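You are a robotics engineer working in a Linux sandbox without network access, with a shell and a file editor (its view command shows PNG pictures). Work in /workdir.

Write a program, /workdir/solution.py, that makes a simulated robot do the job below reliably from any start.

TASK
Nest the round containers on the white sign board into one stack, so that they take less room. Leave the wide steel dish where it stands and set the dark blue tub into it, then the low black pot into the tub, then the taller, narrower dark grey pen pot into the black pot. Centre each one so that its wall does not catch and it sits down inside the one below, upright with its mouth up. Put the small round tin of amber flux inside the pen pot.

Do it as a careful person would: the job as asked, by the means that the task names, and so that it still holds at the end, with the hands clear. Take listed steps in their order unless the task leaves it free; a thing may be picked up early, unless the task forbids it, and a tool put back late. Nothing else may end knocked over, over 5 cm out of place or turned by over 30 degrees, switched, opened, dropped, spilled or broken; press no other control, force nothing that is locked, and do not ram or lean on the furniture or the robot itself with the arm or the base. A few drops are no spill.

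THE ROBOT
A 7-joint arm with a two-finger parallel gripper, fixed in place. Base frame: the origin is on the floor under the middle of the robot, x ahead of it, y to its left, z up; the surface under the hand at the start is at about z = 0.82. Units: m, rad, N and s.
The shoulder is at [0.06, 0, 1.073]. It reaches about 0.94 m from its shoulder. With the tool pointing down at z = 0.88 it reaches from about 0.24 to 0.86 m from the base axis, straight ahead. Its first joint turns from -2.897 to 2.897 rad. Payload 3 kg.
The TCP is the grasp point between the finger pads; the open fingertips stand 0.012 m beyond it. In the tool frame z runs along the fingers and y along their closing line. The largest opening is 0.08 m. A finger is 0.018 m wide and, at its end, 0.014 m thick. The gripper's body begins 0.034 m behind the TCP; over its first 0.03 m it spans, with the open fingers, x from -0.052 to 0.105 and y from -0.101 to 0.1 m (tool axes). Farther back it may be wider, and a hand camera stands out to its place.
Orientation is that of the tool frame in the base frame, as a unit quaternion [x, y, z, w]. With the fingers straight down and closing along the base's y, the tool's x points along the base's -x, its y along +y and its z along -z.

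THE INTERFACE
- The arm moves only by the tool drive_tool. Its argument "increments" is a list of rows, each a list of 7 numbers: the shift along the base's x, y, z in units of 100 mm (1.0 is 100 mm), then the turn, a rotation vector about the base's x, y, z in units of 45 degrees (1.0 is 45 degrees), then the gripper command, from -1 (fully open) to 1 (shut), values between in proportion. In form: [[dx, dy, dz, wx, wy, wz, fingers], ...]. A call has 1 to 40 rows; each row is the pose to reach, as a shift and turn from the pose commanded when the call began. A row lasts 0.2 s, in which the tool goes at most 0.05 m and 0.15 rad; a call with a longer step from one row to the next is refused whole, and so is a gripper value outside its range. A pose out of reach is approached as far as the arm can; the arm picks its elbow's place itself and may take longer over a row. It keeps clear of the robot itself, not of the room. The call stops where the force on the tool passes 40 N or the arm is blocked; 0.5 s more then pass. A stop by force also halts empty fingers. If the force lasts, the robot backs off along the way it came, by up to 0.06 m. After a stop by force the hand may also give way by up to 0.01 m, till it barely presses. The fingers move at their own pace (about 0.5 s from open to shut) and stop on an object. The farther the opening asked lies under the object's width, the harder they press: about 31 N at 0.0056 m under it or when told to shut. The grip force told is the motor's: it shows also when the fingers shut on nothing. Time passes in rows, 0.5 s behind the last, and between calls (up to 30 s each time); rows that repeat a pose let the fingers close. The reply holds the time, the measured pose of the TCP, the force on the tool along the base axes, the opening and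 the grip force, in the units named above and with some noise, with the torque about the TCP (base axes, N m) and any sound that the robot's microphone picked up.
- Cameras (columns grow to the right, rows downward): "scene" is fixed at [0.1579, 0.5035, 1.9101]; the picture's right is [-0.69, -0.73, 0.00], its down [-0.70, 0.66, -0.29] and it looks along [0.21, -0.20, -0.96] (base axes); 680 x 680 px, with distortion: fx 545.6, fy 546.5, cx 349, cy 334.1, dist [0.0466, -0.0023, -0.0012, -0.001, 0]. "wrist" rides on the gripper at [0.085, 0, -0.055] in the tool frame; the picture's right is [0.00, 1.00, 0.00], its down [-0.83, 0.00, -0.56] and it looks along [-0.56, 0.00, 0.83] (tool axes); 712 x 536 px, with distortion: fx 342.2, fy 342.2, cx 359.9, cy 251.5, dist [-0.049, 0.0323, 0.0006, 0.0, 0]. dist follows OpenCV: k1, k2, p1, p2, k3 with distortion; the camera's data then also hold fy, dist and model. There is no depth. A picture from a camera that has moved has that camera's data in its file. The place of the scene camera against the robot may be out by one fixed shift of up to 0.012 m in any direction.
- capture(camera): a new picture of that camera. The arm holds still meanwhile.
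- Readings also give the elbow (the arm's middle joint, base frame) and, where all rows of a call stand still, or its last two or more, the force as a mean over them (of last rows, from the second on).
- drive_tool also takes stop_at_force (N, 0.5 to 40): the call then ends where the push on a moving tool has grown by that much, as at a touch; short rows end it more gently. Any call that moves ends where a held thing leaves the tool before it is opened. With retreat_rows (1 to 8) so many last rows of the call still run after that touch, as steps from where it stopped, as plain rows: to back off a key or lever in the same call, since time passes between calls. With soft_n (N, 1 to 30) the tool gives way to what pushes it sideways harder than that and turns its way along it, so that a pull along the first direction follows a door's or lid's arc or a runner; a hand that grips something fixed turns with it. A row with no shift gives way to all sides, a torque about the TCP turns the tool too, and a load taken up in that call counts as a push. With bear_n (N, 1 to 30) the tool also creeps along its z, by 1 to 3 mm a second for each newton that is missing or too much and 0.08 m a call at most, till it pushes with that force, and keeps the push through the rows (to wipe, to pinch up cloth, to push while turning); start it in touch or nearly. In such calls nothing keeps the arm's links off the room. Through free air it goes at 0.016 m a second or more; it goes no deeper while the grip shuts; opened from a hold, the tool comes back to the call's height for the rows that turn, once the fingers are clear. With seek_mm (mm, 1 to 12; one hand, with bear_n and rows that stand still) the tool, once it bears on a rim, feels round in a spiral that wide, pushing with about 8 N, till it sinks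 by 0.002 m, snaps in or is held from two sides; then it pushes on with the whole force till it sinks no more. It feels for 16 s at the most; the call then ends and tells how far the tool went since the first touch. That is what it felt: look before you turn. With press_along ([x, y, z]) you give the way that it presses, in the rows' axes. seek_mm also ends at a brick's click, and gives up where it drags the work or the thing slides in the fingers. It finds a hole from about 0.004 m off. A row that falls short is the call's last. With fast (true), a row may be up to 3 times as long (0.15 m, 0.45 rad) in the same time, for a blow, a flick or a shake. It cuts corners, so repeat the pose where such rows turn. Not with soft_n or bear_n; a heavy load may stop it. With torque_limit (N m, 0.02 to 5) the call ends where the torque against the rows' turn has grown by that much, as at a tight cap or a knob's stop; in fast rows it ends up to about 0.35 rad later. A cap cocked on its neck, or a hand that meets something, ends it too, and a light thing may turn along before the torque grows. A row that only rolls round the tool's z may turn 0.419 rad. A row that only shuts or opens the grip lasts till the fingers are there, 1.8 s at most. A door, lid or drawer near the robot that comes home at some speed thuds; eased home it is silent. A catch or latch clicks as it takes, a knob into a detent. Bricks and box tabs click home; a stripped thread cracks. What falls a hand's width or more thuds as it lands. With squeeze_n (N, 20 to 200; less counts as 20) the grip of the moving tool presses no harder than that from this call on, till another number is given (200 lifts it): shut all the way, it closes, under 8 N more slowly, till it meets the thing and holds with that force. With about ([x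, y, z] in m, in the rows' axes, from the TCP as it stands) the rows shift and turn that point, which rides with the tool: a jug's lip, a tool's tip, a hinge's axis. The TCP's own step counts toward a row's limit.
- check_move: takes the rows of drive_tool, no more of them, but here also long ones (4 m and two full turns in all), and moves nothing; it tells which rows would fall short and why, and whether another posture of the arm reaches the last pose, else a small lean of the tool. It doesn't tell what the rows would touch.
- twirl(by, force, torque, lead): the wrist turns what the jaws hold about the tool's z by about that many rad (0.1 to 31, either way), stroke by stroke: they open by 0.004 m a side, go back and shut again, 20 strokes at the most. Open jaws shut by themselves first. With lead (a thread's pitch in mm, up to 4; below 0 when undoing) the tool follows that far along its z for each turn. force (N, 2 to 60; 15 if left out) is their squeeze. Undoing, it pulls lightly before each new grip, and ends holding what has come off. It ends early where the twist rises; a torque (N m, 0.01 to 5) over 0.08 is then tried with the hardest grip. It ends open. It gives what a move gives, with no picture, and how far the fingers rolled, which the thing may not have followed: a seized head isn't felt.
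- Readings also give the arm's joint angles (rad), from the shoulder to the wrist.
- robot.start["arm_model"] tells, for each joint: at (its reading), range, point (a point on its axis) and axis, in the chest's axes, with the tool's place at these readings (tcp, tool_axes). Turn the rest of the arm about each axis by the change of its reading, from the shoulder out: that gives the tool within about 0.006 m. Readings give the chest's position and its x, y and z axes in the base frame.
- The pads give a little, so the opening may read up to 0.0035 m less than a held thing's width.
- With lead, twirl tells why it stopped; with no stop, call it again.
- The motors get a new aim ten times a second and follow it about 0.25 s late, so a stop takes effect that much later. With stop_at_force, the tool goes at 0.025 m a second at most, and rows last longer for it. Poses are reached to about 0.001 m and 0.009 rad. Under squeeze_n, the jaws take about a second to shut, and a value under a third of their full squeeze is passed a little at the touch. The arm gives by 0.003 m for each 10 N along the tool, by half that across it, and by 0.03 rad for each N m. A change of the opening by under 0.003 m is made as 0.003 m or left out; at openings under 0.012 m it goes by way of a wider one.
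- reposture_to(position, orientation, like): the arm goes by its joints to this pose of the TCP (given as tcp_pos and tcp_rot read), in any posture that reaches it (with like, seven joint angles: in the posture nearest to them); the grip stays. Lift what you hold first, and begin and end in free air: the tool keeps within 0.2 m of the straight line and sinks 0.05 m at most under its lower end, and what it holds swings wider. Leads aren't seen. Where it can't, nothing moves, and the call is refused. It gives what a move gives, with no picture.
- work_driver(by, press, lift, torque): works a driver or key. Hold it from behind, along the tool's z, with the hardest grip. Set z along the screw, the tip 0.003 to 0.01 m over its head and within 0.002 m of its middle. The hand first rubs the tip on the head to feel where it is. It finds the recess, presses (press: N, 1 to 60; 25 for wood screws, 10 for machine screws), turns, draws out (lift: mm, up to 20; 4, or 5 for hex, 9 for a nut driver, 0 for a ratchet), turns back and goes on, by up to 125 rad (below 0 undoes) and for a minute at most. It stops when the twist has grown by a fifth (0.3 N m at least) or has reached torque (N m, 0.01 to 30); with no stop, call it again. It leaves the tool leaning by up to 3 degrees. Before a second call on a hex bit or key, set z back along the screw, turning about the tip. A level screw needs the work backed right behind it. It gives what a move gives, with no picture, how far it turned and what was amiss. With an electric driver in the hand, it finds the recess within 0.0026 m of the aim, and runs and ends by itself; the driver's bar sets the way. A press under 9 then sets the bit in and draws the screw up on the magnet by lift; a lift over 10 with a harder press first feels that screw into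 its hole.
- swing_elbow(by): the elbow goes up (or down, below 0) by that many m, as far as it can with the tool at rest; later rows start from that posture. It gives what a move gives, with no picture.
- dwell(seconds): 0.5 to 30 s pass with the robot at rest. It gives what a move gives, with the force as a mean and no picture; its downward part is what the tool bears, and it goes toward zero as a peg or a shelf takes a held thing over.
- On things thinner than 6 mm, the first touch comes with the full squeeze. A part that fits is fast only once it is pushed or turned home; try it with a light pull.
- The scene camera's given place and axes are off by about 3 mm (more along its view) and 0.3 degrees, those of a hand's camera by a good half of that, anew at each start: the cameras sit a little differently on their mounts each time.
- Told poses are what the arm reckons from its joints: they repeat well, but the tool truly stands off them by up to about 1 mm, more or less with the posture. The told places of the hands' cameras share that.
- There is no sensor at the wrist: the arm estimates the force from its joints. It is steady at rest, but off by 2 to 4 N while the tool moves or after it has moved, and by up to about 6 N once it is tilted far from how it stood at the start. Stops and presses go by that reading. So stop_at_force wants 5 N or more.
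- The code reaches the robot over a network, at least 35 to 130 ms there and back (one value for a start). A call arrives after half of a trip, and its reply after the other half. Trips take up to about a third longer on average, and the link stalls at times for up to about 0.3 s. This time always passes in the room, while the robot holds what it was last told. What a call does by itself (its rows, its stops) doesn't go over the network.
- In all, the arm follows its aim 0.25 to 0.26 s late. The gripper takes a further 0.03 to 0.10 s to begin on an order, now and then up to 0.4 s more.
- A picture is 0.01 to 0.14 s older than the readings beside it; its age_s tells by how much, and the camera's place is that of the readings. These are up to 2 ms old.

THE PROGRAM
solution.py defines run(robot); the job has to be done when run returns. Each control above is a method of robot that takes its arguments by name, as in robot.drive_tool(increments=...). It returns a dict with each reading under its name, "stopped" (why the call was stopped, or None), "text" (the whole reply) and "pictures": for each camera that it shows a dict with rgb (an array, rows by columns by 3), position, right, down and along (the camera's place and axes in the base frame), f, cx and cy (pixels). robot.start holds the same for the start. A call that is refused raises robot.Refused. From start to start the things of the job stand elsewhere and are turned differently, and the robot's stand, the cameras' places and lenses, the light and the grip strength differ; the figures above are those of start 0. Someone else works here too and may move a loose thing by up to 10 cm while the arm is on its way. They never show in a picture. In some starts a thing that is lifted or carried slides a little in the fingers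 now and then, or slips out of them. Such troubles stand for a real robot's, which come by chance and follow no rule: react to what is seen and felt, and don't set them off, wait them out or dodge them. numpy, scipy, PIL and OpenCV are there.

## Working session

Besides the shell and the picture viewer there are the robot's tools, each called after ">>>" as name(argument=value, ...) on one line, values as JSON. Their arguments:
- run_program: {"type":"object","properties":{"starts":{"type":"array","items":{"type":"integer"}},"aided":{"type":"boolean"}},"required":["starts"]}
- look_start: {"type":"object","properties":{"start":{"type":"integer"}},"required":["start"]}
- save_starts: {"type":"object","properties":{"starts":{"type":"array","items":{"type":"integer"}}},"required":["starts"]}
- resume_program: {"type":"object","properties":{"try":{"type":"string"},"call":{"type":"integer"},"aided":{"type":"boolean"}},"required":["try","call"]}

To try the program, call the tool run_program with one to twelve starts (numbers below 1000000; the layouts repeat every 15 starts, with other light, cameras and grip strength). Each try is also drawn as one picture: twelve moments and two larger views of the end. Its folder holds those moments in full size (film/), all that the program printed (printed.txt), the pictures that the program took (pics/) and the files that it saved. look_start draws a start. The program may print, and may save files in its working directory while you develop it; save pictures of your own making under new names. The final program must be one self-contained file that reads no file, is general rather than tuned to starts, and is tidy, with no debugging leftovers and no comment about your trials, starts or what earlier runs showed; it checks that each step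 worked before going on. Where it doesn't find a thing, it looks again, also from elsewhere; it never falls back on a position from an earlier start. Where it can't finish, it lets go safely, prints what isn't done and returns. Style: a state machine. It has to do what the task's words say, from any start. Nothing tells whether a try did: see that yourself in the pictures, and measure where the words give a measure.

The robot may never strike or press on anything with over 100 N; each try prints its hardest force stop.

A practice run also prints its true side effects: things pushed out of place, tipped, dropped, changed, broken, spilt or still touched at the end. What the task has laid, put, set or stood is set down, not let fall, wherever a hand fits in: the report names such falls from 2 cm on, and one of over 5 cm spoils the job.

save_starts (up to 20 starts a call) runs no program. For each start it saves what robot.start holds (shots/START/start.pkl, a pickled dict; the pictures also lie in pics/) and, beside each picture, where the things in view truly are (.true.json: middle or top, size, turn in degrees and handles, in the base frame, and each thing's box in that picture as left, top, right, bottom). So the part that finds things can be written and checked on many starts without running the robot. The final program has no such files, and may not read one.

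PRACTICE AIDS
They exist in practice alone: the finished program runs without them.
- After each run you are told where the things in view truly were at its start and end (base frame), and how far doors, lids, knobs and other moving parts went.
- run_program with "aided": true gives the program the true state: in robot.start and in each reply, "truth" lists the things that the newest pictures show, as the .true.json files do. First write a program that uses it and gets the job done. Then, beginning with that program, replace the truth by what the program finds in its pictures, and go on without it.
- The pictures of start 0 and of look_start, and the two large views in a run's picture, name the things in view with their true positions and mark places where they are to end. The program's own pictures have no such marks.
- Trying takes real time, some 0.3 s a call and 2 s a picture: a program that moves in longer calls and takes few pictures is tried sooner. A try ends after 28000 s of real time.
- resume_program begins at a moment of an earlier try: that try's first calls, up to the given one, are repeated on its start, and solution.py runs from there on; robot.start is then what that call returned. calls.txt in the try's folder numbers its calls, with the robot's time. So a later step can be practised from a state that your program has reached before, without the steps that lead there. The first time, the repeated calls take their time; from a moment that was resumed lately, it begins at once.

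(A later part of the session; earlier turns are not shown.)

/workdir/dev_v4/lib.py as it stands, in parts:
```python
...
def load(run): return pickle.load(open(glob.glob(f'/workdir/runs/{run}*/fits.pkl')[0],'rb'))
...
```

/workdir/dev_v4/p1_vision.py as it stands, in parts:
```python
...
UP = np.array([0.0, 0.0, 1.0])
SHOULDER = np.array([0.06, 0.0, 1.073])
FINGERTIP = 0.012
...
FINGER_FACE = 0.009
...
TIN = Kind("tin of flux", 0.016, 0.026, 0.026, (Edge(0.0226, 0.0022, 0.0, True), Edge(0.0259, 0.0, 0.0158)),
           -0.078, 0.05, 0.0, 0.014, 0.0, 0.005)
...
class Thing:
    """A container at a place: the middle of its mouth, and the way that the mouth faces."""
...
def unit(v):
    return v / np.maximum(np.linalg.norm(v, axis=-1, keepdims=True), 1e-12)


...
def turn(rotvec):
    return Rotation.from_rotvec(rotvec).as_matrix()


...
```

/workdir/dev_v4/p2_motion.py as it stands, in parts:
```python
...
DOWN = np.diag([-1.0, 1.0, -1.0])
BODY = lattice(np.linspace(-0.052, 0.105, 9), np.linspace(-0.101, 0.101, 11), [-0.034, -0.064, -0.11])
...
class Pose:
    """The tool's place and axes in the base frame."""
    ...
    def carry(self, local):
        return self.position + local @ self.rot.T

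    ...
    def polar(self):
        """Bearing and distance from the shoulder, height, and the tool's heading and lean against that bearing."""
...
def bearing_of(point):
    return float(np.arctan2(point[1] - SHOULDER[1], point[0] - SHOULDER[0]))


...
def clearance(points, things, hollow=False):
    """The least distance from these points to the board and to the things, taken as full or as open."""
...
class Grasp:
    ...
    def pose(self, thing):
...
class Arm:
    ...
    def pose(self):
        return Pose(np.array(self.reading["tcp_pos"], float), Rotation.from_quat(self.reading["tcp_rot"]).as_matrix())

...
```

```bash
cd /workdir; cat dev/p3_job.py
```

```text
# ---------------------------------------------------------------- the job

class State(Enum):
    SURVEY = auto()
    INSPECT = auto()
    UNSTACK = auto()
    SIGHT = auto()
    SIGHT_FALLEN = auto()
    SEARCH = auto()
    REACH = auto()
    GRIP = auto()
    LIFT = auto()
    CARRY = auto()
    ALIGN = auto()
    LOWER = auto()
    RELEASE = auto()
    PUT_BACK = auto()
    RECOVER = auto()
    GIVE_UP = auto()
    PARK = auto()
    END = auto()


WIDE = 0.08                                   # the largest opening
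ASTRIDE, LET_GO = 0.02, 0.015                 # openings beyond the held width
GAP = 0.02                                    # between a load and what it passes over
FOUND = 0.6                                   # the share of a thing's edges that a picture has to show
LOOKS = (0.0, 1.4, -1.4)                      # headings of the hand for close looks from different sides
OUTLOOKS = (-0.6, 0.0, 0.6, 1.2, 1.7)         # bearings for wide looks over the board
MAX_TRIES, MAX_SEARCHES, MAX_STEPS = 8, 8, 200


class Job:
    """The state machine. Each state is a method that returns the next state."""

    def __init__(self, robot):
        self.robot = robot
        self.arm = Arm(robot)
        self.first_scene = self.arm.scene_view(robot.start["pictures"]["scene"])
        self.seen = {}                                 # kind -> the thing where it was last seen
        self.homes = {}                                # kind -> a free place on the board for it
        self.grasps = {kind: [] for kind in KINDS}     # those tried, the present one last
        self.stack = [DISH]                            # what is nested so far, from the bottom up
        self.ruled_out = []                            # things that a closer look didn't bear out
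        self.searches = 0
        self.load = None                               # the held thing, in tool axes
        self.heading = None                            # of the hand, for setting it down
        self.catches = 0                               # how often it has caught on the way down
        self.released = False                          # it was last let go in the stack
        self.shifts = []                               # measurements of the hand camera's offset
        self.trouble = None

    def run(self):
        state, steps = State.SURVEY, 0
        while state is not State.END:
            steps += 1
            if steps == MAX_STEPS:
                state = self.fail("the job took too many steps")
            try:
                state = getattr(self, state.name.lower())()
            except (self.robot.Refused, ValueError, cv2.error) as error:
                self.trouble = f"the step {state.name} broke off ({error})"
                state = {State.GIVE_UP: State.PARK, State.PARK: State.END}.get(state, State.GIVE_UP)
        left = [kind.name for kind in KINDS if kind not in self.stack]
        if left or self.trouble:
            print(f"Not done: {self.trouble}. Still to be nested: {', '.join(left) or 'nothing'}.")
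        else:
            print("Done: the tub, the black pot and the pen pot are nested in the dish, with the tin inside.")

    def fail(self, trouble):
        self.trouble = trouble
        return State.GIVE_UP

    # ------------------------------------------------------------ what is where

    @property
    def kind(self):
        """The kind that is next to go on the stack."""
        return KINDS[len(self.stack)]

    @property
    def base(self):
        return self.seen[self.stack[-1]]

    def others(self, *kinds):
        return [thing for kind, thing in self.seen.items() if kind not in kinds]

    def standing(self):
        return self.others(self.load.kind) if self.load else self.others()

    def held(self, pose=None):
        pose = pose or self.arm.pose
        return self.load.moved(pose.rot, pose.position)

    def holding(self):
        return self.arm.opening > 0.0015 and abs(self.arm.opening - self.kind.held_width) < 0.005

    def on_board(self, view, kind, middle, reach, clarity=FAINT):
        """Things of a kind in this view that stand at the board's level and not in another; the likeliest first."""
        taken = self.others(*KINDS[KINDS.index(kind):])
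        return [thing for thing in detect(view, kind, BOARD_Z + kind.height, middle, reach, clarity)
                if all(gap_between(thing.top, other.top) > other.kind.radius for other in taken)]

    def is_ruled_out(self, thing):
        return any(old.kind == thing.kind and gap_between(old.top, thing.top) < 0.04 for old in self.ruled_out)

    def spot(self, view, kinds):
        """Note where a wide view shows these kinds; returns those that it doesn't show."""
        missing = []
        for kind in kinds:
            clarity = max(CLEAR.get(kind, FAINT) - 0.05 * self.searches, FAINT)
            things = [thing for thing in self.on_board(view, kind, *WORKSPACE, clarity)
                      if stands_on_board(view, thing) and not self.is_ruled_out(thing)]
            if not things:
                missing.append(kind)
            elif kind not in self.seen or gap_between(things[0].top, self.seen[kind].top) > 0.025:
                self.seen[kind] = things[0]
        return missing

    def outlooks(self):
        """Wide views by both cameras, with the arm at one place after another; the scene camera's come second."""
        here = bearing_of(self.arm.pose.position)
        for bearing in sorted(OUTLOOKS, key=lambda b: abs(b - here)):
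            self.travel(Pose.from_polar(bearing, 0.45, 1.2))
            yield self.arm.hand_view(), self.arm.scene_view()

    def look_round(self, kinds):
        """Look for these kinds all over the board; returns those still missing."""
        for hand_view, scene_view in self.outlooks() if kinds else ():
            kinds = self.spot(hand_view, self.spot(scene_view, kinds))
            if not kinds:
                break
        return kinds

    def look_at(self, point, heading, distance=0.1):
        """Bring the open, empty hand over a point and take a picture, which also serves to place the camera."""
        self.arm.set_opening(WIDE)
        pose = look_pose(point, distance + max(BOARD_Z + 0.04 - point[2], 0), heading)
        while clearance(pose.carry(BODY), self.others()) < 0.07 and pose.position[2] < 1.2:
            pose = pose.backed(0.01)
        self.travel(pose)
        picture = self.robot.capture(camera="wrist")["pictures"]["wrist"]
        self.place_camera(picture)
        return self.arm.hand_view(picture)

    def place_camera(self, picture):
        pose = self.arm.pose
        shift, clarity = camera_shift(View(picture), pose.position, pose.rot, self.arm.opening)
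        if clarity > 0.55:
            self.shifts.append(shift)
            self.arm.camera_shift = np.median(self.shifts, axis=0)

    def sight_closely(self, kind):
        """Measure a thing that stands on the board from nearby; False if it isn't about where it was seen."""
        for heading in LOOKS:
            expected = self.seen[kind]
            view = self.look_at(expected.top, heading)
            for guess in self.on_board(view, kind, expected.top, 0.14)[:3]:
                thing, support = fit_rim(view, guess, guess.top, (0.002, 0.002, 0.0015, 0.015))
                if support > FOUND:
                    self.seen[kind] = thing
                    if gap_between(thing.top, expected.top) < 0.03:
                        return True
                    break
        return False

    def sight_askew(self, kind, point):
        """A thing near a point at any tilt, as two pictures from different sides agree on it; or None."""
        views = [self.look_at(point, heading, 0.16) for heading in (-0.7, 0.9)]
        top = self.base.top[2] if gap_between(point, self.base.top) < 0.2 else BOARD_Z
        best, most = None, FOUND
        for first, second in (views, views[::-1]):
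            for guess in detect_askew(first, kind, point, np.arange(BOARD_Z, min(top, 0.9) + 0.01, 0.012)):
                thing, support = fit_rim(first, guess, guess.top, (0.003, 0.003, 0.005, 0.06))
                if support > most:
                    thing = fit_rim(second, thing, thing.top, (0.002, 0.002, 0.002, 0.02))[0]
                    support = min(fit_rim(view, thing, thing.top, (0.0005, 0.0005, 0.0005, 0.005))[1] for view in views)
                if support > most and has_its_colour(second, thing):
                    best, most = thing, support
        return best

    def in_stack(self, view, expected, reach):
        """An upright thing of the expected kind at the expected height and within reach of that place, or None."""
        for guess in [expected] + detect(view, expected.kind, expected.top[2], expected.top, reach)[:2]:
            thing, support = fit_rim(view, guess, guess.foot, (0.002, 0.002, 0.0015, 0.02))
            if (support > FOUND and abs(thing.top[2] - expected.top[2]) < 0.005 and thing.tilt < 0.12
                    and gap_between(thing.top, expected.top) < reach and has_its_colour(view, thing)):
                return thing
        return None

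    def measure_load(self, view):
        """Fit the held thing in the picture and mask it there; False if it doesn't show in the fingers."""
        pose = self.arm.pose
        fits = [fit_rim(view, self.held(), pose.position, spread)
                for spread in ((0.001, 0.001, 0.002, 0.04), (0.003, 0.003, 0.005, 0.12))]
        thing, support = fits[1] if fits[1][1] > fits[0][1] + 0.03 else fits[0]
        if support < FOUND + 0.1:
            sags = (0.0,) if self.kind == TIN else (0.0, -0.18, 0.18, -0.36, 0.36)
            for sag, swing in lattice(sags, (0.0, -0.3, 0.3, -0.6, 0.6)):
                guess = self.held(Pose(pose.position, pose.rot @ turn([sag, swing, 0.0])))
                other, share = fit_rim(view, guess, pose.position, (0.002, 0.002, 0.004, 0.08))
                if share > max(support + 0.05, FOUND + 0.1):
                    thing, support = other, share
        if support < FOUND - 0.15:
            return False
        self.load = thing.moved(pose.rot.T, -pose.rot.T @ pose.position)
        view.hide(thing.outline())
        return True

    # ------------------------------------------------------------ moving about

    def hand_points(self):
        """Points on the fingers and on what they hold, in tool axes."""
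        return np.vstack([fingers(self.arm.opening)] + ([self.load.outline()] if self.load else []))

    def travel(self, goal):
        """Swing over to the goal, nowhere higher than is needed to pass over all things."""
        way, points = arc(self.arm.pose, goal), np.vstack([BODY, self.hand_points()])
        margin = GAP + (self.load.kind.sag if self.load else GAP)
        places = np.array([pose.position for pose in way])
        needed = places[:, 2] + [rise_over(pose.carry(points), self.standing(), margin) for pose in way]
        apart = np.linalg.norm((places[:, None] - places)[..., :2], axis=2)
        way = [pose.at_height(z) for pose, z in zip(way, np.max(needed - 1.5 * apart, axis=1))]
        if not ((self.arm.is_at(way[0]) or self.arm.slide(way[0], 0.02)) and self.arm.trace(way[1:])):
            return False
        self.arm.raise_elbow()
        return self.arm.is_at(goal) or self.arm.slide(goal, 0.02)

    def best_grasp(self, thing):
        """The grasp that is easiest for the arm and leaves the hand most room, or None."""
        kind, others = thing.kind, self.others(thing.kind)
        skin = finger_skin(kind.held_width + ASTRIDE)

        def cost(grasp):
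            pose = grasp.pose(thing)
            price = awkwardness(pose, others)
            if price == np.inf or np.min((thing.outline() - pose.position) @ pose.rot[:, 2]) < BODY[0, 2] + 0.003:
                return np.inf
            room = clearance(pose.carry(skin), others, hollow=True)
            tried = sum(grasp.is_like(old) for old in self.grasps[kind])
            return (price + strain(pose.backed(0.035)) / 2 + tried / 2 + 12 * (1 - grasp.depth / kind.pinch_depth)
                    + (grasp.lean / 0.12) ** 2 + (grasp.pitch / 0.25) ** 2
                    + (max((0.001 if kind == TIN else 0.006) - room, 0) / 0.001) ** 2)

        sides, leans = ([0], [0]) if kind == TIN else ([-1, 1], np.arange(0, 0.4, 0.07))
        pitches = np.linspace(-0.96, 0.96, 25) if kind == TIN or thing.tilt > 0.5 else [0]
        options = lattice(np.radians(np.arange(0, 360, 10)), sides, kind.pinch_depth * np.array([1, 0.78, 0.55]),
                          pitches, leans if len(pitches) == 1 else [0])
        grasp = min((Grasp(*values) for values in options), key=cost)
        return grasp if cost(grasp) < np.inf else None

    def setting_pose(self, heading, target):
        """The pose that holds the load upright with the middle of its mouth at the target."""
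        rot = turn(heading * UP) @ DOWN
        rot = turn_onto(rot @ self.load.axis, UP) @ rot
        return Pose(target - rot @ self.load.top, rot)

    def nesting_pose(self, heading):
        """The pose that has the load on its seat in the stack, or as deep in its mouth as the fingers go."""
        base, kind = self.base, self.load.kind
        pose = self.setting_pose(heading, base.top + UP * kind.seat)
        if kind == TIN:
            return pose.shifted(UP * (base.top[2] + 0.002 - pose.carry(fingers(kind.held_width))[:, 2].min()))
        middle = self.held(pose).middle
        rock = turn(unit(np.cross(UP, middle - pose.position)) * kind.rock)
        return Pose(middle + rock @ (pose.position - middle) + UP * kind.foot_radius * kind.rock, rock @ pose.rot)

    def hover_pose(self, heading, gap=GAP):
        pose = self.nesting_pose(heading)
        return pose.shifted(UP * (self.base.top[2] + gap - pose.carry(self.hand_points())[:, 2].min()))

    # ------------------------------------------------------------ the states that look

    def survey(self):
        """Find all things, roughly, and the dish closely."""
        self.place_camera(self.robot.start["pictures"]["wrist"])
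        self.look_round(self.spot(self.first_scene, KINDS))
        for _ in range(3):
            if DISH not in self.seen:
                break
            if self.sight_closely(DISH):
                return State.SIGHT
            self.ruled_out.append(self.seen.pop(DISH))
            self.look_round([DISH])
        return self.fail("the steel dish wasn't found")

    def inspect(self):
        """Look into the stack: is the next thing seated there, and does the stack stand where it stood?"""
        kind, intact = self.kind, False
        released, self.released = self.released, False
        for heading in LOOKS:
            base = self.base
            view = self.look_at(base.top + UP * max(kind.seat, 0), heading)
            seat, reach = (kind.height, 0.05) if kind == TIN else (kind.seat, 0.022)   # a tin may perch on the rim
            thing = self.in_stack(view, Thing(kind, base.top + base.axis * seat, base.axis), reach)
            if thing:
                self.seen[kind] = thing
                if kind == TIN or (gap_between(thing.top, base.top) > 0.008 and len(self.grasps[kind]) < MAX_TRIES):
                    return State.REACH
                self.stack.append(kind)
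                return State.SIGHT
            thing = self.in_stack(view, base, 0.13)
            if thing and kind == TIN and holds_tin(view, thing):
                self.stack.append(TIN)
                return State.PARK
            if thing:
                shift = (thing.top - base.top) * [1, 1, 0]
                self.seen.update({k: self.seen[k].moved(np.eye(3), shift) for k in self.stack})
                self.seen[base.kind], intact = thing, True
                if np.linalg.norm(shift) < 0.02 and not released:
                    break
        return State.SIGHT if intact else State.UNSTACK

    def unstack(self):
        """The top of the stack is covered or upset: take off what lies on it, or else nest it anew."""
        thing = self.sight_askew(self.kind, self.base.top)
        if thing and thing.tilt > 0.1 and gap_between(thing.top, self.base.top) < self.base.kind.radius + 0.04:
            self.seen[self.kind] = thing
            return State.REACH
        if self.base.kind == DISH:
            return State.SURVEY
        self.stack.pop()
        return State.INSPECT

    def sight(self):
        """Measure the next thing where it stands on the board."""
        self.spot(self.arm.scene_view(), KINDS[len(self.stack):])
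        if self.kind not in self.seen:
            return State.SEARCH
        if not self.sight_closely(self.kind):
            return State.SIGHT_FALLEN
        self.homes[self.kind] = self.seen[self.kind].top
        return State.REACH

    def sight_fallen(self):
        """Look for the next thing at any tilt, round the place where it should be."""
        thing = self.sight_askew(self.kind, self.seen[self.kind].middle)
        if not thing:
            self.ruled_out.append(self.seen.pop(self.kind))
            return State.SEARCH
        self.seen[self.kind] = thing
        self.homes.setdefault(self.kind, np.array([*thing.top[:2], BOARD_Z + self.kind.height]))
        return State.REACH

    def search(self):
        """Look for the next thing all over the board, or else for anything that has newly come to lie there."""
        self.searches += 1
        if self.searches > MAX_SEARCHES:
            return self.fail(f"the {self.kind.name} wasn't found")
        strays = []
        for hand_view, scene_view in self.outlooks():
            if not self.spot(hand_view, self.spot(scene_view, [self.kind])):
                return State.SIGHT
            for thing in self.others():
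                scene_view.hide(thing.outline())
            strays += [Thing(self.kind, place, UP) for place in detect_changes(self.first_scene, scene_view)[:2]]
        strays = [thing for thing in strays if not self.is_ruled_out(thing)]
        if not strays:
            self.ruled_out = []
            return State.SEARCH
        self.seen[self.kind] = max(strays, key=lambda a: sum(gap_between(a.top, b.top) < 0.03 for b in strays))
        return State.SIGHT_FALLEN

    # ------------------------------------------------------------ the states that handle

    def reach(self):
        """Go just over the thing, and make sure that it is still there."""
        kind, thing = self.kind, self.seen[self.kind]
        if len(self.grasps[kind]) == MAX_TRIES:
            return self.fail(f"the {kind.name} couldn't be nested in {MAX_TRIES} tries")
        grasp = self.best_grasp(thing)
        if not grasp:
            return self.fail(f"the {kind.name} is out of reach")
        self.grasps[kind].append(grasp)
        self.ruled_out = []
        self.arm.set_opening(kind.held_width + ASTRIDE)
        above = grasp.pose(thing).backed(grasp.depth + 0.012)
        if not (self.travel(above.backed(0.03)) and self.arm.slide(above, 0.015)):
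            return State.RECOVER
        found, support = fit_rim(self.arm.hand_view(), thing, thing.top, (0.001, 0.001, 0.0007, 0.01))
        if support < FOUND - 0.2 or gap_between(found.top, thing.top) > 0.005:
            return State.RECOVER
        self.seen[kind] = found
        return State.GRIP

    def grip(self):
        thing, grasp = self.seen[self.kind], self.grasps[self.kind][-1]
        pose = grasp.pose(thing)
        self.arm.slide(pose.backed(grasp.depth + 0.004), 0.01)
        if not self.arm.slide(pose, 0.004, stop_at_force=7):
            self.arm.slide(self.arm.pose.backed(0.002))
            if np.linalg.norm(self.arm.pose.position - pose.position) > 0.4 * grasp.depth:
                return State.RECOVER
        self.arm.grip(0.0)
        if not self.holding():
            return State.RECOVER
        square = replace(grasp, lean=0.0).pose(thing)
        self.load, self.catches = thing.moved(square.rot.T, -square.rot.T @ square.position), 0
        return State.LIFT

    def lift(self):
        self.arm.slide(self.arm.pose.shifted(UP * 0.025), 0.008)
        if not self.holding():
            return State.RECOVER
        measured = self.measure_load(self.arm.hand_view())
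        return State.CARRY if measured and self.held().tilt < 1.0 else State.PUT_BACK

    def carry(self):
        others, bearing = self.others(self.kind, *self.stack), bearing_of(self.base.top)

        def cost(heading):
            return (awkwardness(self.nesting_pose(heading), others) + strain(self.hover_pose(heading))
                    + 0.1 * (heading - bearing - self.arm.pose.polar()[3]) ** 2)

        self.heading = min(bearing + HEADINGS, key=cost)
        if cost(self.heading) == np.inf:
            return State.PUT_BACK
        arrived = self.travel(self.hover_pose(self.heading, GAP + self.kind.sag))
        if not self.holding():
            return State.RECOVER
        return State.ALIGN if arrived else State.PUT_BACK

    def align(self):
        """Measure the load and the rim under it in one picture, and centre the one over the other."""
        for _ in range(6):
            view = self.arm.hand_view()
            if not self.holding():
                return State.RECOVER
            if not self.measure_load(view):
                return State.PUT_BACK
            base, support = fit_rim(view, self.base, self.base.top, (0.001, 0.001, 0.0005, 0.005))
            if support < FOUND - 0.1:
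                return State.PUT_BACK
            self.seen[base.kind] = base
            here, goal = self.arm.pose, self.hover_pose(self.heading)
            off = np.linalg.norm(self.held(goal).outline() - self.held(here).outline(), axis=1).max()
            self.arm.slide(goal, 0.01)
            if off < 0.004:
                return State.LOWER
        return State.PUT_BACK

    def lower(self):
        seat = self.nesting_pose(self.heading)
        if self.kind == TIN:
            self.arm.slide(seat, 0.004, stop_at_force=5)
        elif self.arm.slide(seat.shifted(UP * 0.008), 0.005, stop_at_force=6):
            self.arm.slide(seat.shifted(UP * (-0.0015 if self.kind.rock else -0.008)), 0.0015, stop_at_force=6)
        if not self.holding():
            return State.RECOVER
        if self.arm.pose.position[2] - seat.position[2] < 0.007:
            return State.RELEASE
        self.arm.slide(self.hover_pose(self.heading), 0.01)
        self.catches += 1
        return State.ALIGN if self.catches < 3 else State.PUT_BACK

    def release(self):
        self.let_go(LET_GO)
        self.released = True
        return State.INSPECT

    def put_back(self):
        """Stand the load where it came from, so that it can be taken anew."""
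        home = self.homes[self.kind]
        headings = bearing_of(home) + HEADINGS
        pose = min((self.setting_pose(heading, home) for heading in headings),
                   key=lambda p: awkwardness(p, self.standing()) + 0.1 * (p.polar()[3] - self.arm.pose.polar()[3]) ** 2)
        if self.travel(pose.shifted(UP * 0.025)) and self.holding():
            self.arm.slide(pose.shifted(UP * -0.004), 0.002, stop_at_force=5)
        return State.RECOVER

    def recover(self):
        self.let_go(ASTRIDE)
        return State.INSPECT

    def let_go(self, play):
        """Open the fingers and draw them back; a load is then to be looked for below."""
        if self.load:
            thing, self.load = self.held(), None
            floor = self.base.top[2] if gap_between(thing.top, self.base.top) < self.base.kind.radius else BOARD_Z
            level = min(thing.top[2], floor + thing.kind.height)
            self.seen[self.kind] = Thing(self.kind, np.array([*thing.middle[:2], level]), UP)
        self.arm.grip(self.kind.held_width + play)
        self.arm.slide(self.arm.pose.backed(0.04), 0.01)

    def give_up(self):
        if self.load and self.holding():
            self.put_back()
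            self.let_go(ASTRIDE)
        return State.PARK

    def park(self):
        self.arm.set_opening(WIDE)
        bearing, span = self.arm.pose.polar()[:2]
        self.travel(Pose.from_polar(bearing, np.clip(span, 0.4, 0.6), 1.15))
        return State.END


def run(robot):
    Job(robot).run()
```

```bash
cd /workdir; sed -n 1,140p dev/p1_vision.py; cat dev/p7_resume.py dev/t_far.py; cat dev/p9_dev.py; cat dev/sum.sh
```

```text
"""Nest a tub, a black pot and a pen pot in a steel dish, and put a tin of flux in the pen pot.

Each thing is found by its round rim and pinched by its wall. Just before it is set down, the hand
camera measures both the held rim and the rim that is to take it.
"""
from dataclasses import dataclass, field, replace
from enum import Enum, auto
from itertools import islice

import cv2
import numpy as np
from scipy.optimize import least_squares
from scipy.spatial.transform import Rotation

BOARD_Z = 0.82
WORKSPACE = np.array([0.3, 0.15]), 0.8   # its middle and half its width
UP = np.array([0.0, 0.0, 1.0])
SHOULDER = np.array([0.06, 0.0, 1.073])
FINGERTIP = 0.012
OFFSETS = np.arange(-60, 60.1, 0.5)   # pixels across an edge, at which it is looked for
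SPOKES_PER_PIECE = 5
FAINT = 0.45   # the least clarity, from 0 to 1, at which a ring counts as seen

# The side of a finger that faces the hand camera: its tool x, and its edges as (from the pad, tool z) twice.
FINGER_FACE = 0.009
FINGER_EDGES = ((0.009, -0.0045, 0.009, 0.0075), (0.014, -0.0045, 0.014, 0.007), (0.002, 0.0092, 0.008, 0.0092),
                (0.003, -0.0058, 0.007, -0.0058), (0.016, -0.007, 0.0235, -0.019), (0.0085, -0.007, 0.0155, -0.019))


# ---------------------------------------------------------------- the things

@dataclass(frozen=True)
class Edge:
    """A round edge that shows in pictures. Its far and its near side lie at these depths under the top."""
    radius: float
    far: float
    near: float
    amber: bool = False        # it shows by its colour, not by its brightness


@dataclass(frozen=True)
class Kind:
    """A round container. Lengths are in m, angles in rad."""
    name: str
    height: float
    radius: float              # outside, at the mouth
    foot_radius: float
    edges: tuple = field(compare=False)
    seat: float = 0.0          # how far its top stands over the top of the one that it is nested in
    held_width: float = 0.005  # what the fingers close on
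    pinch_radius: float = 0.0  # the middle of the wall where it is pinched; 0 if it is taken across
    pinch_depth: float = 0.0   # how far the fingertips reach down the wall
    wall_lean: float = 0.0     # the wall's outward slope there
    sag: float = 0.0           # how much lower it may come to hang if it slides in the fingers
    rock: float = 0.0          # its tilt as it is set down, which keeps the outer finger off the rim below


DISH = Kind("steel dish", 0.042, 0.075, 0.066, (Edge(0.0744, 0.0, 0.0),))
TUB = Kind("blue tub", 0.047, 0.070, 0.054, (Edge(0.0694, -0.001, -0.0015),),
           0.019, 0.004, 0.0655, 0.023, 0.3, 0.04, 0.1)
POT = Kind("black pot", 0.054, 0.050, 0.038, (Edge(0.0495, 0.001, 0.001),),
           0.011, 0.004, 0.0465, 0.022, 0.25, 0.02, 0.17)
PEN_POT = Kind("pen pot", 0.098, 0.040, 0.040,
               (Edge(0.0405, 0.0, 0.0061), Edge(0.0378, 0.0065, 0.0), Edge(0.0407, 0.0874, 0.0957)),
               0.069, 0.005, 0.038, 0.026, 0.0, 0.01)
TIN = Kind("tin of flux", 0.016, 0.026, 0.026, (Edge(0.0226, 0.0022, 0.0, True), Edge(0.0259, 0.0, 0.0158)),
           -0.078, 0.05, 0.0, 0.014, 0.0, 0.005)
KINDS = (DISH, TUB, POT, PEN_POT, TIN)
CLEAR = {POT: 0.8, PEN_POT: 0.68}   # the clarity that tells these from other dark things in a wide view


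@dataclass(frozen=True)
class Thing:
    """A container at a place: the middle of its mouth, and the way that the mouth faces."""
    kind: Kind
    top: np.ndarray
    axis: np.ndarray

    @property
    def foot(self):
        return self.top - self.axis * self.kind.height

    @property
    def middle(self):
        return self.top - self.axis * self.kind.height / 2

    @property
    def tilt(self):
        return float(np.arccos(np.clip(self.axis[2], -1, 1)))

    def moved(self, rot, shift):
        return Thing(self.kind, rot @ self.top + shift, rot @ self.axis)

    def edge_points(self, eye, out):
        """Points on the edges that show from this eye, at the given spokes; shaped (edge, spoke, 3)."""
        points = []
        for edge in self.kind.edges:
            from_below = (self.top - eye) @ self.axis > (edge.far + edge.near) / 2
            is_far = (out @ (self.top - eye) > -edge.radius) != from_below
            points.append(self.top + out * edge.radius - np.outer(np.where(is_far, edge.far, edge.near), self.axis))
        return np.array(points)

    def outline(self):
        """Points round the mouth and round the foot."""
        out = spokes(self.axis, 24)
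        return np.vstack([self.top + out * self.kind.radius, self.foot + out * self.kind.foot_radius])


def unit(v):
    return v / np.maximum(np.linalg.norm(v, axis=-1, keepdims=True), 1e-12)


def spokes(axis, count):
    """Unit vectors spread evenly round an axis."""
    a = unit(np.cross([0.0, 1.0, 0.0] if abs(axis[1]) < 0.9 else UP, axis))
    angles = np.arange(count)[:, None] * 2 * np.pi / count
    return np.cos(angles) * a + np.sin(angles) * np.cross(axis, a)


def turn(rotvec):
    return Rotation.from_rotvec(rotvec).as_matrix()


def lattice(*axes):
    """All combinations of the given values, one to a row."""
    return np.stack(np.meshgrid(*axes, indexing="ij"), -1).reshape(-1, len(axes))


# ---------------------------------------------------------------- pictures

class View:
    """A picture with its camera, and a mask of the pixels that are not hidden by the hand or its load."""

    def __init__(self, picture, shift=0.0):
        self.position = np.asarray(picture["position"], float) + shift
        self.axes = np.array([picture["right"], picture["down"], picture["along"]], float)
        self.focal = np.array([picture["f"], picture.get("fy", picture["f"])], float)
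        self.centre = np.array([picture["cx"], picture["cy"]], float)
        self.dist = picture.get("dist", np.zeros(5))
        rgb = cv2.GaussianBlur(np.asarray(picture["rgb"], np.float32), (0, 0), 0.7)


# ======================= practice-only: begin with the stack built =======================
def _survey(s):
    s.arm.set_opening(WIDE)
    for k,z in zip(KINDS[:4],(.863,.882,.893,.962)): s.seen[k]=Thing(k,np.array([*STACK_XY,z]),UP)
    s.stack=list(KINDS[:4]); s.seen[TIN]=Thing(TIN,np.array([*TIN_XY,.836]),UP)
    return State.INSPECT
Job.survey=_survey
_init=Job.__init__
def _ini(s,robot):
    st=dict(robot.r.start); st['pictures']={'scene':robot.r.capture(camera='scene')['pictures']['scene']}
    if 'tcp_pos' not in st: st.update({k:v for k,v in robot.r.dwell(seconds=0.5).items() if k!='pictures'})
    robot.start=st; _init(s,robot)
Job.__init__=_ini
exec(open('/workdir/dev/lib.py').read()); exec(open('/workdir/dev/p3_job.py').read())
j=Job.__new__(Job); j.seen={}; j.grasps={k:[] for k in KINDS}
for k in (TIN,):
  for span in (np.arange(0.898,0.92,0.003).round(3) if k in(TIN,POT) else (0.2,0.25,0.85,0.92)):
    th=Thing(k,np.array([0.06+span,0,BOARD_Z+k.height]),UP); t=time.time(); g=j.best_grasp(th)
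    if g:
        p=g.pose(th); print(k.name,span,np.round(list(vars(g).values()),3),'strain %.1f %.1f'%(strain(p),strain(p.backed(g.depth+0.042))),'body gap %.3f'%clearance(p.carry(BODY),[]),'%.1fs'%(time.time()-t))
    else: print(k.name,span,None)


# ======================= practice-only logging =======================
import pickle as _pk, sys as _sys, builtins as _bi
_LOG=[]
def _log(*a): _LOG.append(' '.join(str(x) for x in a))
_NM={DISH:'dish',TUB:'tub',POT:'scrap pot',PEN_POT:'pen pot',TIN:'tin of'}
_G={'truth':{}, 'fits':[], 'state':'', 'pic':None, 'npic':0, 'pics':{}, 't':0}
def _tr(kind):
    for n,t in _G['truth'].items():
        if _NM[kind] in n: return t
class _Rob:
    def __init__(s,r): s.r=r; s.start=r.start; s.Refused=r.Refused
    def __getattr__(s,n): return getattr(s.r,n)
    def capture(s,camera):
        x=s.r.capture(camera=camera)
        _G['truth']={t['name']:t for t in x.get('truth',[])}
        L=[]
        for k in KINDS:
            t=_tr(k)
            if t:
                o=_G.setdefault('old',{}).get(k); n=(t['centre'],t['tilt'],t['foot_top_z'])
                if o!=n: L.append('%s %s tilt %s z %s'%(k.name,*n))
                _G['old'][k]=n
        if L: _log('  TRUE',' | '.join(L))
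        return x
    def swing_elbow(s,**k):
        a=_G['job'].arm.reading; x=s.r.swing_elbow(**k)
        _log('   SWING dt=%.1f dp=%.4f elbow %s -> %s q=%s %s'%(x['time']-a['time'],np.linalg.norm(np.subtract(x['tcp_pos'],a['tcp_pos'])),a['elbow'],x['elbow'],[round(v,2) for v in x['joint angles']],x['stopped'] or ''))
        return x
    def drive_tool(s,**k):
        x=s.r.drive_tool(**k); _G['t']=x['time']
        q=x['joint angles']
        _log('   mv n=%d %s p=%s w=%.4f F=%s q=%s %s'%(len(k['increments']),k.get('stop_at_force',''),x['tcp_pos'],x['width'],x['contact_force'],[round(a,2) for a in q],('STOP '+x['stopped'][:90]) if x['stopped'] else ''))
        extra=[l for l in x['text'].split('\n') if l.split(':')[0] not in ('time','tcp_pos','tcp_rot','contact_force','mean force','torque','width','grip_force','joint angles','elbow','chest position','chest axes',"joints allow a turn about the tool's z of") and not l.startswith('stopped')]
        if extra: _log('   TEXT',extra)
        return x
_fit=fit_rim
_vinit=View.__init__
def _vi(s,picture,shift=0.0):
    _vinit(s,picture,shift); s.pic=picture; s.shift=shift
View.__init__=_vi
def fit_rim(view,guess,pivot,spread):
    th,sup=_fit(view,guess,pivot,spread)
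    t=_tr(guess.kind); mid=(th.top+th.foot)/2
    e='' if t is None else 'err=%s ttilt=%s'%(np.round((mid-t['centre'])*1000,1),t['tilt'])
    _log('  FIT#%d %s %s sup=%.2f top=%s tilt=%.1f d=%s %s'%(len(_G['fits']),_G['state'],guess.kind.name,sup,np.round(th.top,4),np.degrees(th.tilt),np.round((th.top-guess.top)*1000,1),e))
    key=id(view.pic['rgb'])
    if key not in _G['pics']: _G['pics'][key]=view.pic
    _G['fits'].append(dict(pic=view.pic,shift=view.shift,free=np.packbits(view.free>0.5),state=_G['state'],kind=guess.kind.name,guess=(guess.top,guess.axis),pivot=pivot,spread=spread,res=(th.top,th.axis,sup),truth=t,reading={k:_G['job'].arm.reading[k] for k in('tcp_pos','tcp_rot','width')}))
    return th,sup
def _wrap(name):
    f=getattr(Job,name)
    def g(s):
        _G['state']=name; _log('STATE',name,KINDS[min(len(s.stack),4)].name,'t=%.0f'%_G['t'])
        r=f(s)
        if name=='reach' and s.grasps[s.kind]: _log('  grasp',np.round(list(vars(s.grasps[s.kind][-1]).values()),2),'shift',np.round(s.arm.camera_shift*1000,1))
        return r
    setattr(Job,name,g)
for _s in State:
    if hasattr(Job,_s.name.lower()): _wrap(_s.name.lower())
def run(robot):
    _LOG.clear(); _G['fits'].clear(); _G['old']={}
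    j=Job(_Rob(robot)); _G['job']=j
    try: j.run()
    finally:
        _pk.dump(_G['fits'],open('fits.pkl','wb')); open('log.txt','w').write('\n'.join(_LOG)+'\n')
#!/bin/bash
# usage: sum.sh runprefix
for d in /workdir/runs/$1*; do echo "== $(basename $d): $(grep -E 'STATE|DROP' $d/log.txt | awk '{printf "%s ", ($1=="DROP" ? "*DROP*" : $2)}' | sed 's/reach grip lift carry align lower release inspect/ok/g; s/sight ok/OK/g; s/reach grip lift carry/../g; s/recover inspect/rec/g')"; grep TEXT $d/log.txt | grep -v "thud\|stops so far" | cut -c1-200 | head -3; grep STOP $d/log.txt | grep -v "changed by as much" | sed 's/.*STOP/  STOP/' | head -4; done
```

```bash
cd /workdir; ls runs | tail -30; cat dev/t_elbow.py
```

```text
029_start110
029_start111
030_start43
031_start112
031_start113
031_start114
031_start115
031_start116
031_start117
031_start118
031_start119
031_start120
031_start121
031_start122
031_start123
032_start131
032_start133
033_start116
034_start140
034_start141
034_start142
034_start143
034_start144
034_start145
034_start146
034_start147
034_start148
034_start149
034_start150
034_start151
import re,glob,sys,numpy as np
from scipy.spatial.transform import Rotation as R
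rz=lambda a:R.from_euler('z',a).as_matrix(); ry=lambda a:R.from_euler('y',a).as_matrix()
def spheres(q):
    S=np.array([.06,0,1.073]); A=rz(q[0])@ry(q[1])@rz(q[2]); E=S+A@[.0825,0,.316]; B=A@ry(q[3])
    return np.array([S+A@[0,0,z] for z in(.15,.25)]+[E+A@[0,y,0] for y in(-.06,0,.06)]+[E+B@[-.0825,0,z] for z in(.08,.15,.22,.3,.384)])
out=[]
for d in sorted(sum([glob.glob(f'/workdir/runs/{r}*/log.txt') for r in sys.argv[1:]],[])):
    top=None; best=(9,); roll=0
    for l in open(d):
        m=re.search(r'(inspect|sight) pen pot sup=(0\.[6-9]|1\.)\d* top=\[\s*([-\d.]+)\s+([-\d.]+)\s+([-\d.]+)',l)
        if m: top=np.array(list(map(float,m.groups()[2:])))
        m=re.search(r'q=\[([^]]*)\]',l)
        if m and top is not None:
            q=np.array(eval(m.group(1))); p=spheres(q); roll=max(roll,abs(np.sin(q[1])*np.sin(q[2])))
            c=np.hypot(np.maximum(np.linalg.norm((p-top)[:,:2],axis=1)-.04,0),np.maximum(p[:,2]-top[2],0))-.057
            best=min(best,(round(float(c.min()),3),int(c.argmin())))
    out.append((best,round(float(roll),2),d.split('/')[3]))
for o in sorted(out)[:7]: print(o)
print('max roll',max(o[1] for o in out))
```

```bash
cd /workdir; cat dev/lib.py | head -30; cat > dev/t_layouts.py <<'E'
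import json,glob,numpy as np
for s in range(15):
    f=glob.glob(f'/workdir/shots/{s}/pics/*scene*.true.json')[0]; d=json.load(open(f)); d=d if isinstance(d,list) else d.get('things',d)
    g=lambda n:[np.array(t['centre']) for t in d if n in t['name']]
    o=[]
    for n in ('dish','tub','scrap pot','pen pot','tin of'):
        p=g(n)
        o.append('%s %.2f@%4.0f'%(n[:4],np.hypot(p[0][0]-.06,p[0][1]),np.degrees(np.arctan2(p[0][1],p[0][0]-.06))) if p else n+' ?')
    print(s,' | '.join(o))
E
python3 dev/t_layouts.py; ls runs/034_start151 runs/034_start151/film | head -40
```

```text
import sys,json,pickle,time,glob
exec(open('/workdir/dev/p1_vision.py').read())
exec(open('/workdir/dev/p2_motion.py').read())
KN={k.name:k for k in KINDS}
def load(run): return pickle.load(open(glob.glob(f'/workdir/runs/{run}*/fits.pkl')[0],'rb'))
def mkview(f,shift=None):
    v=View(f['pic'],f['shift'] if shift is None else shift)
    v.free=np.unpackbits(f['free'])[:v.grey.size].reshape(v.grey.shape).astype(np.float32)
    return v
def crop(v,pic,pts,draw=(),S=4,pad=14,gamma=1.0,size=None):
    px=v.project(pts); x0,y0=np.maximum(px.min(0)-pad,0).astype(int); x1,y1=np.minimum(px.max(0)+pad,[711,535]).astype(int)
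    im=np.asarray(pic['rgb'])[y0:y1,x0:x1]
    if size: S=size/max(im.shape[:2])
    im=(255*(im/255.)**gamma).astype(np.uint8)
    im=cv2.resize(im,None,fx=S,fy=S,interpolation=cv2.INTER_CUBIC)
    for p,c in draw:
        if p.shape[-1]==3: p=v.project(p)
        for q in p.reshape(-1,2):
            cv2.circle(im,(int(round((q[0]-x0+.5)*S-.5)),int(round((q[1]-y0+.5)*S-.5))),1,c,-1)
    if size:
        o=np.zeros((size+2,size+2,3),np.uint8); o[:im.shape[0],:im.shape[1]]=im; im=o
    return im
def save(name,ims,cols=2):
    while len(ims)%cols: ims.append(np.zeros_like(ims[0]))
    cv2.imwrite(f'/workdir/pics/{name}.png',np.vstack([np.hstack(ims[i:i+cols]) for i in range(0,len(ims),cols)])[...,::-1])
def truth_thing(f):
    k=KN[f['kind']]; t=f['truth']
    return Thing(k,np.array(t['centre'])+UP*k.height/2,UP)
def panel(f,size=500,gamma=0.6,whole=False,tr=True):
    v=mkview(f); k=KN[f['kind']]; r=Thing(k,f['res'][0],f['res'][1]); d=[(edge_pixels(v,r,spokes(r.axis,72))[0],(0,255,0))]
0 dish 0.38@  18 | tub 0.61@  20 | scra 0.73@  25 | pen  0.62@  82 | tin  0.85@  63
1 dish 0.36@  55 | tub 0.45@   7 | scra 0.76@  30 | pen  0.53@  50 | tin  0.85@  66
2 dish 0.37@  38 | tub 0.49@  12 | scra 0.78@  30 | pen  0.56@  74 | tin  0.73@  76
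3 dish 0.43@  51 | tub 0.51@  24 | scra 0.88@  37 | pen  0.58@  75 | tin  0.84@  65
4 dish 0.49@  58 | tub 0.66@  33 | scra 0.70@  50 | pen  0.58@  82 | tin  0.87@  94
5 dish 0.51@  76 | tub 0.45@  47 | scra 0.84@  44 | pen  0.70@  89 | tin  0.81@  71
6 dish 0.48@  48 | tub 0.57@   4 | scra 0.78@  22 | pen  0.33@  53 | tin  0.86@  63
7 dish 0.42@  43 | tub 0.42@  18 | scra 0.78@  34 | pen  0.65@  85 | tin  0.86@  62
8 dish 0.30@  53 | tub 0.55@   8 | scra 0.72@  20 | pen  0.44@  79 | tin  0.68@  72
9 dish 0.30@  48 | tub 0.42@   5 | scra 0.60@  28 | pen  0.59@  82 | tin  0.78@  72
10 dish 0.35@  -5 | tub 0.51@ -33 | scra 0.64@ -23 | pen  0.35@  37 | tin  0.81@  20
11 dish 0.30@  44 | tub 0.38@   6 | scra 0.54@  26 | pen  0.69@  77 | tin  0.85@  71
12 dish 0.33@ -13 | tub 0.55@ -34 | scra 0.83@ -14 | pen  0.63@  29 | tin  0.72@  17
13 dish 0.33@  35 | tub 0.34@ -22 | scra 0.78@  -1 | pen  0.67@  49 | tin  0.86@  28
14 dish 0.48@  48 | tub 0.45@  12 | scra 0.74@  34 | pen  0.56@  68 | tin  0.70@  72
runs/034_start151:
calls.txt
film
film.png
pics
printed.txt
solution.py

runs/034_start151/film:
00_0s.png
01_9s.png
02_27s.png
03_34s.png
04_51s.png
05_66s.png
06_87s.png
07_103s.png
08_122s.png
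09_136s.png
10_163s.png
11_174s.png
```

View /workdir/runs/034_start151/film.png

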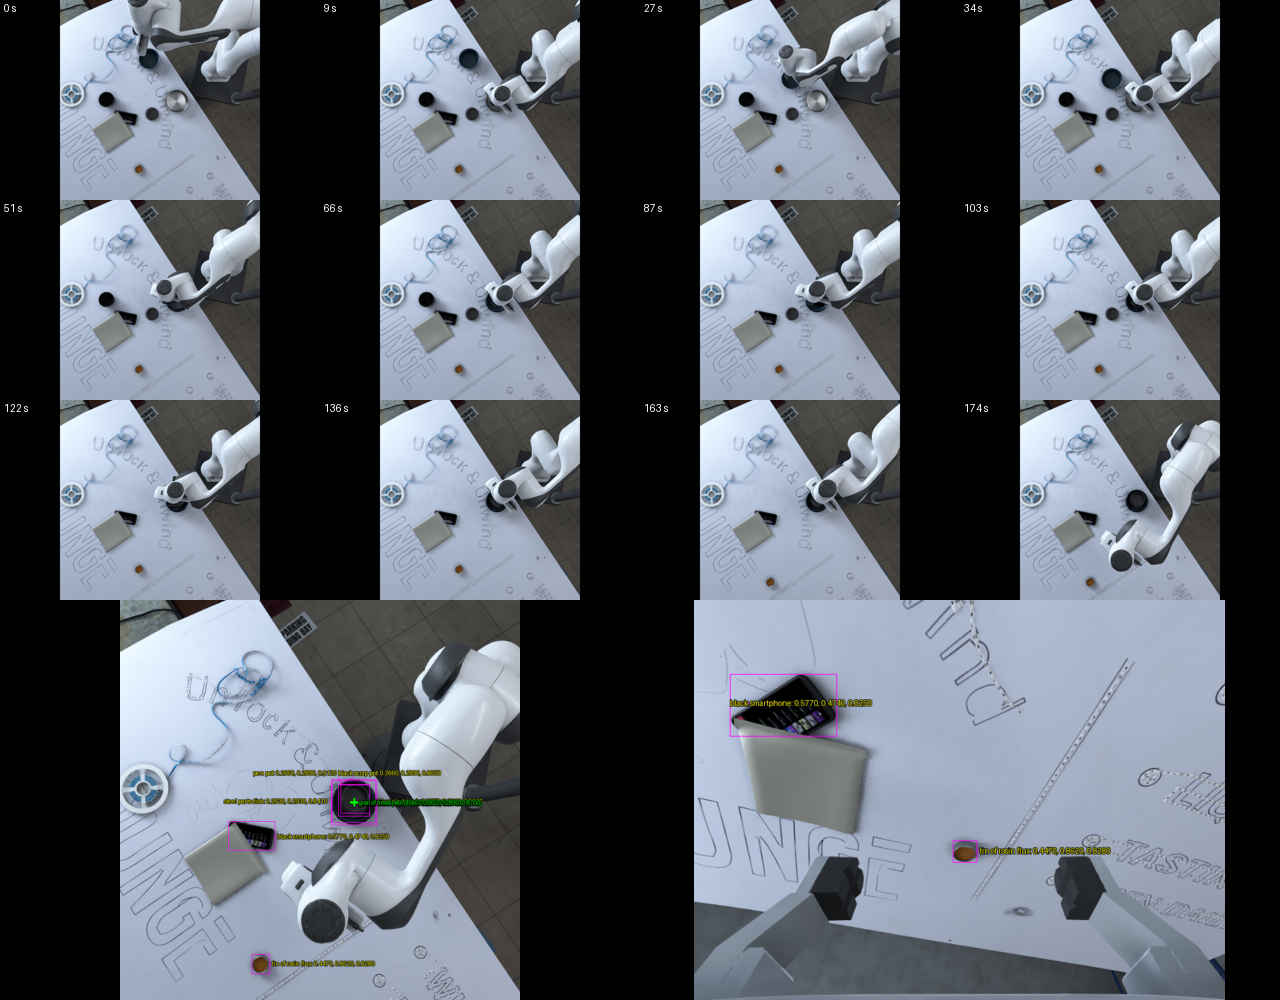

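```bash
cd /workdir; cat > dev/t_hook.py <<'E'
exec(open('/workdir/dev/lib.py').read())
def stretch(pose):
    tool = pose.rot[:, 2]; ray = pose.position - SHOULDER
    return np.linalg.norm(ray - 0.207 * tool - 0.088 * unit(ray - tool * (ray @ tool)))
def hook(thing,heading,pitch,inset):
    outward = unit((thing.top - SHOULDER) * [1, 1, 0])
    level = turn((bearing_of(thing.top) + heading) * UP) @ DOWN
    rot = turn(level[:, 1] * pitch) @ level
    tip = np.array([-FINGER_FACE, -0.047, FINGERTIP])
    return Pose(thing.top - inset * outward - 0.003 * UP - rot @ tip, rot)
for span in (.905,.92,.935,.95):
    th=Thing(TIN,np.array([.06+span,0,.836]),UP)
    for h in (130,140,150):
        print(span,h,' '.join('p%.2f: %.3f g%.3f |'%(p,stretch(hook(th,np.radians(h),p,.01)),clearance(hook(th,np.radians(h),p,.01).carry(BODY),[])) for p in (.6,.72,.84,.96,1.05)))
p=hook(th,np.radians(150),.96,.01); print(p.rot.round(2),p.polar())
E
python3 dev/t_hook.py
```

```text
0.905 130 p0.60: 0.708 g0.027 | p0.72: 0.699 g0.019 | p0.84: 0.692 g0.012 | p0.96: 0.688 g0.004 | p1.05: 0.685 g-0.001 |
0.905 140 p0.60: 0.702 g0.027 | p0.72: 0.692 g0.019 | p0.84: 0.684 g0.012 | p0.96: 0.678 g0.004 | p1.05: 0.675 g-0.001 |
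0.905 150 p0.60: 0.700 g0.027 | p0.72: 0.690 g0.019 | p0.84: 0.681 g0.012 | p0.96: 0.676 g0.004 | p1.05: 0.673 g-0.001 |
0.92 130 p0.60: 0.723 g0.027 | p0.72: 0.714 g0.019 | p0.84: 0.707 g0.012 | p0.96: 0.702 g0.004 | p1.05: 0.700 g-0.001 |
0.92 140 p0.60: 0.717 g0.027 | p0.72: 0.707 g0.019 | p0.84: 0.699 g0.012 | p0.96: 0.693 g0.004 | p1.05: 0.690 g-0.001 |
0.92 150 p0.60: 0.715 g0.027 | p0.72: 0.704 g0.019 | p0.84: 0.696 g0.012 | p0.96: 0.691 g0.004 | p1.05: 0.688 g-0.001 |
0.935 130 p0.60: 0.738 g0.027 | p0.72: 0.729 g0.019 | p0.84: 0.722 g0.012 | p0.96: 0.717 g0.004 | p1.05: 0.714 g-0.001 |
0.935 140 p0.60: 0.732 g0.027 | p0.72: 0.722 g0.019 | p0.84: 0.714 g0.012 | p0.96: 0.708 g0.004 | p1.05: 0.705 g-0.001 |
0.935 150 p0.60: 0.730 g0.027 | p0.72: 0.719 g0.019 | p0.84: 0.711 g0.012 | p0.96: 0.705 g0.004 | p1.05: 0.702 g-0.001 |
0.95 130 p0.60: 0.753 g0.027 | p0.72: 0.744 g0.019 | p0.84: 0.737 g0.012 | p0.96: 0.732 g0.004 | p1.05: 0.729 g-0.001 |
0.95 140 p0.60: 0.747 g0.027 | p0.72: 0.736 g0.019 | p0.84: 0.728 g0.012 | p0.96: 0.722 g0.004 | p1.05: 0.719 g-0.001 |
0.95 150 p0.60: 0.745 g0.027 | p0.72: 0.734 g0.019 | p0.84: 0.726 g0.012 | p0.96: 0.720 g0.004 | p1.05: 0.717 g-0.001 |
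[[ 0.5  -0.5   0.71]
 [-0.29 -0.87 -0.41]
 [ 0.82  0.   -0.57]] [-0.04202532  0.91326321  0.84725496  2.6600192  -0.44464728 -0.85081655]
```

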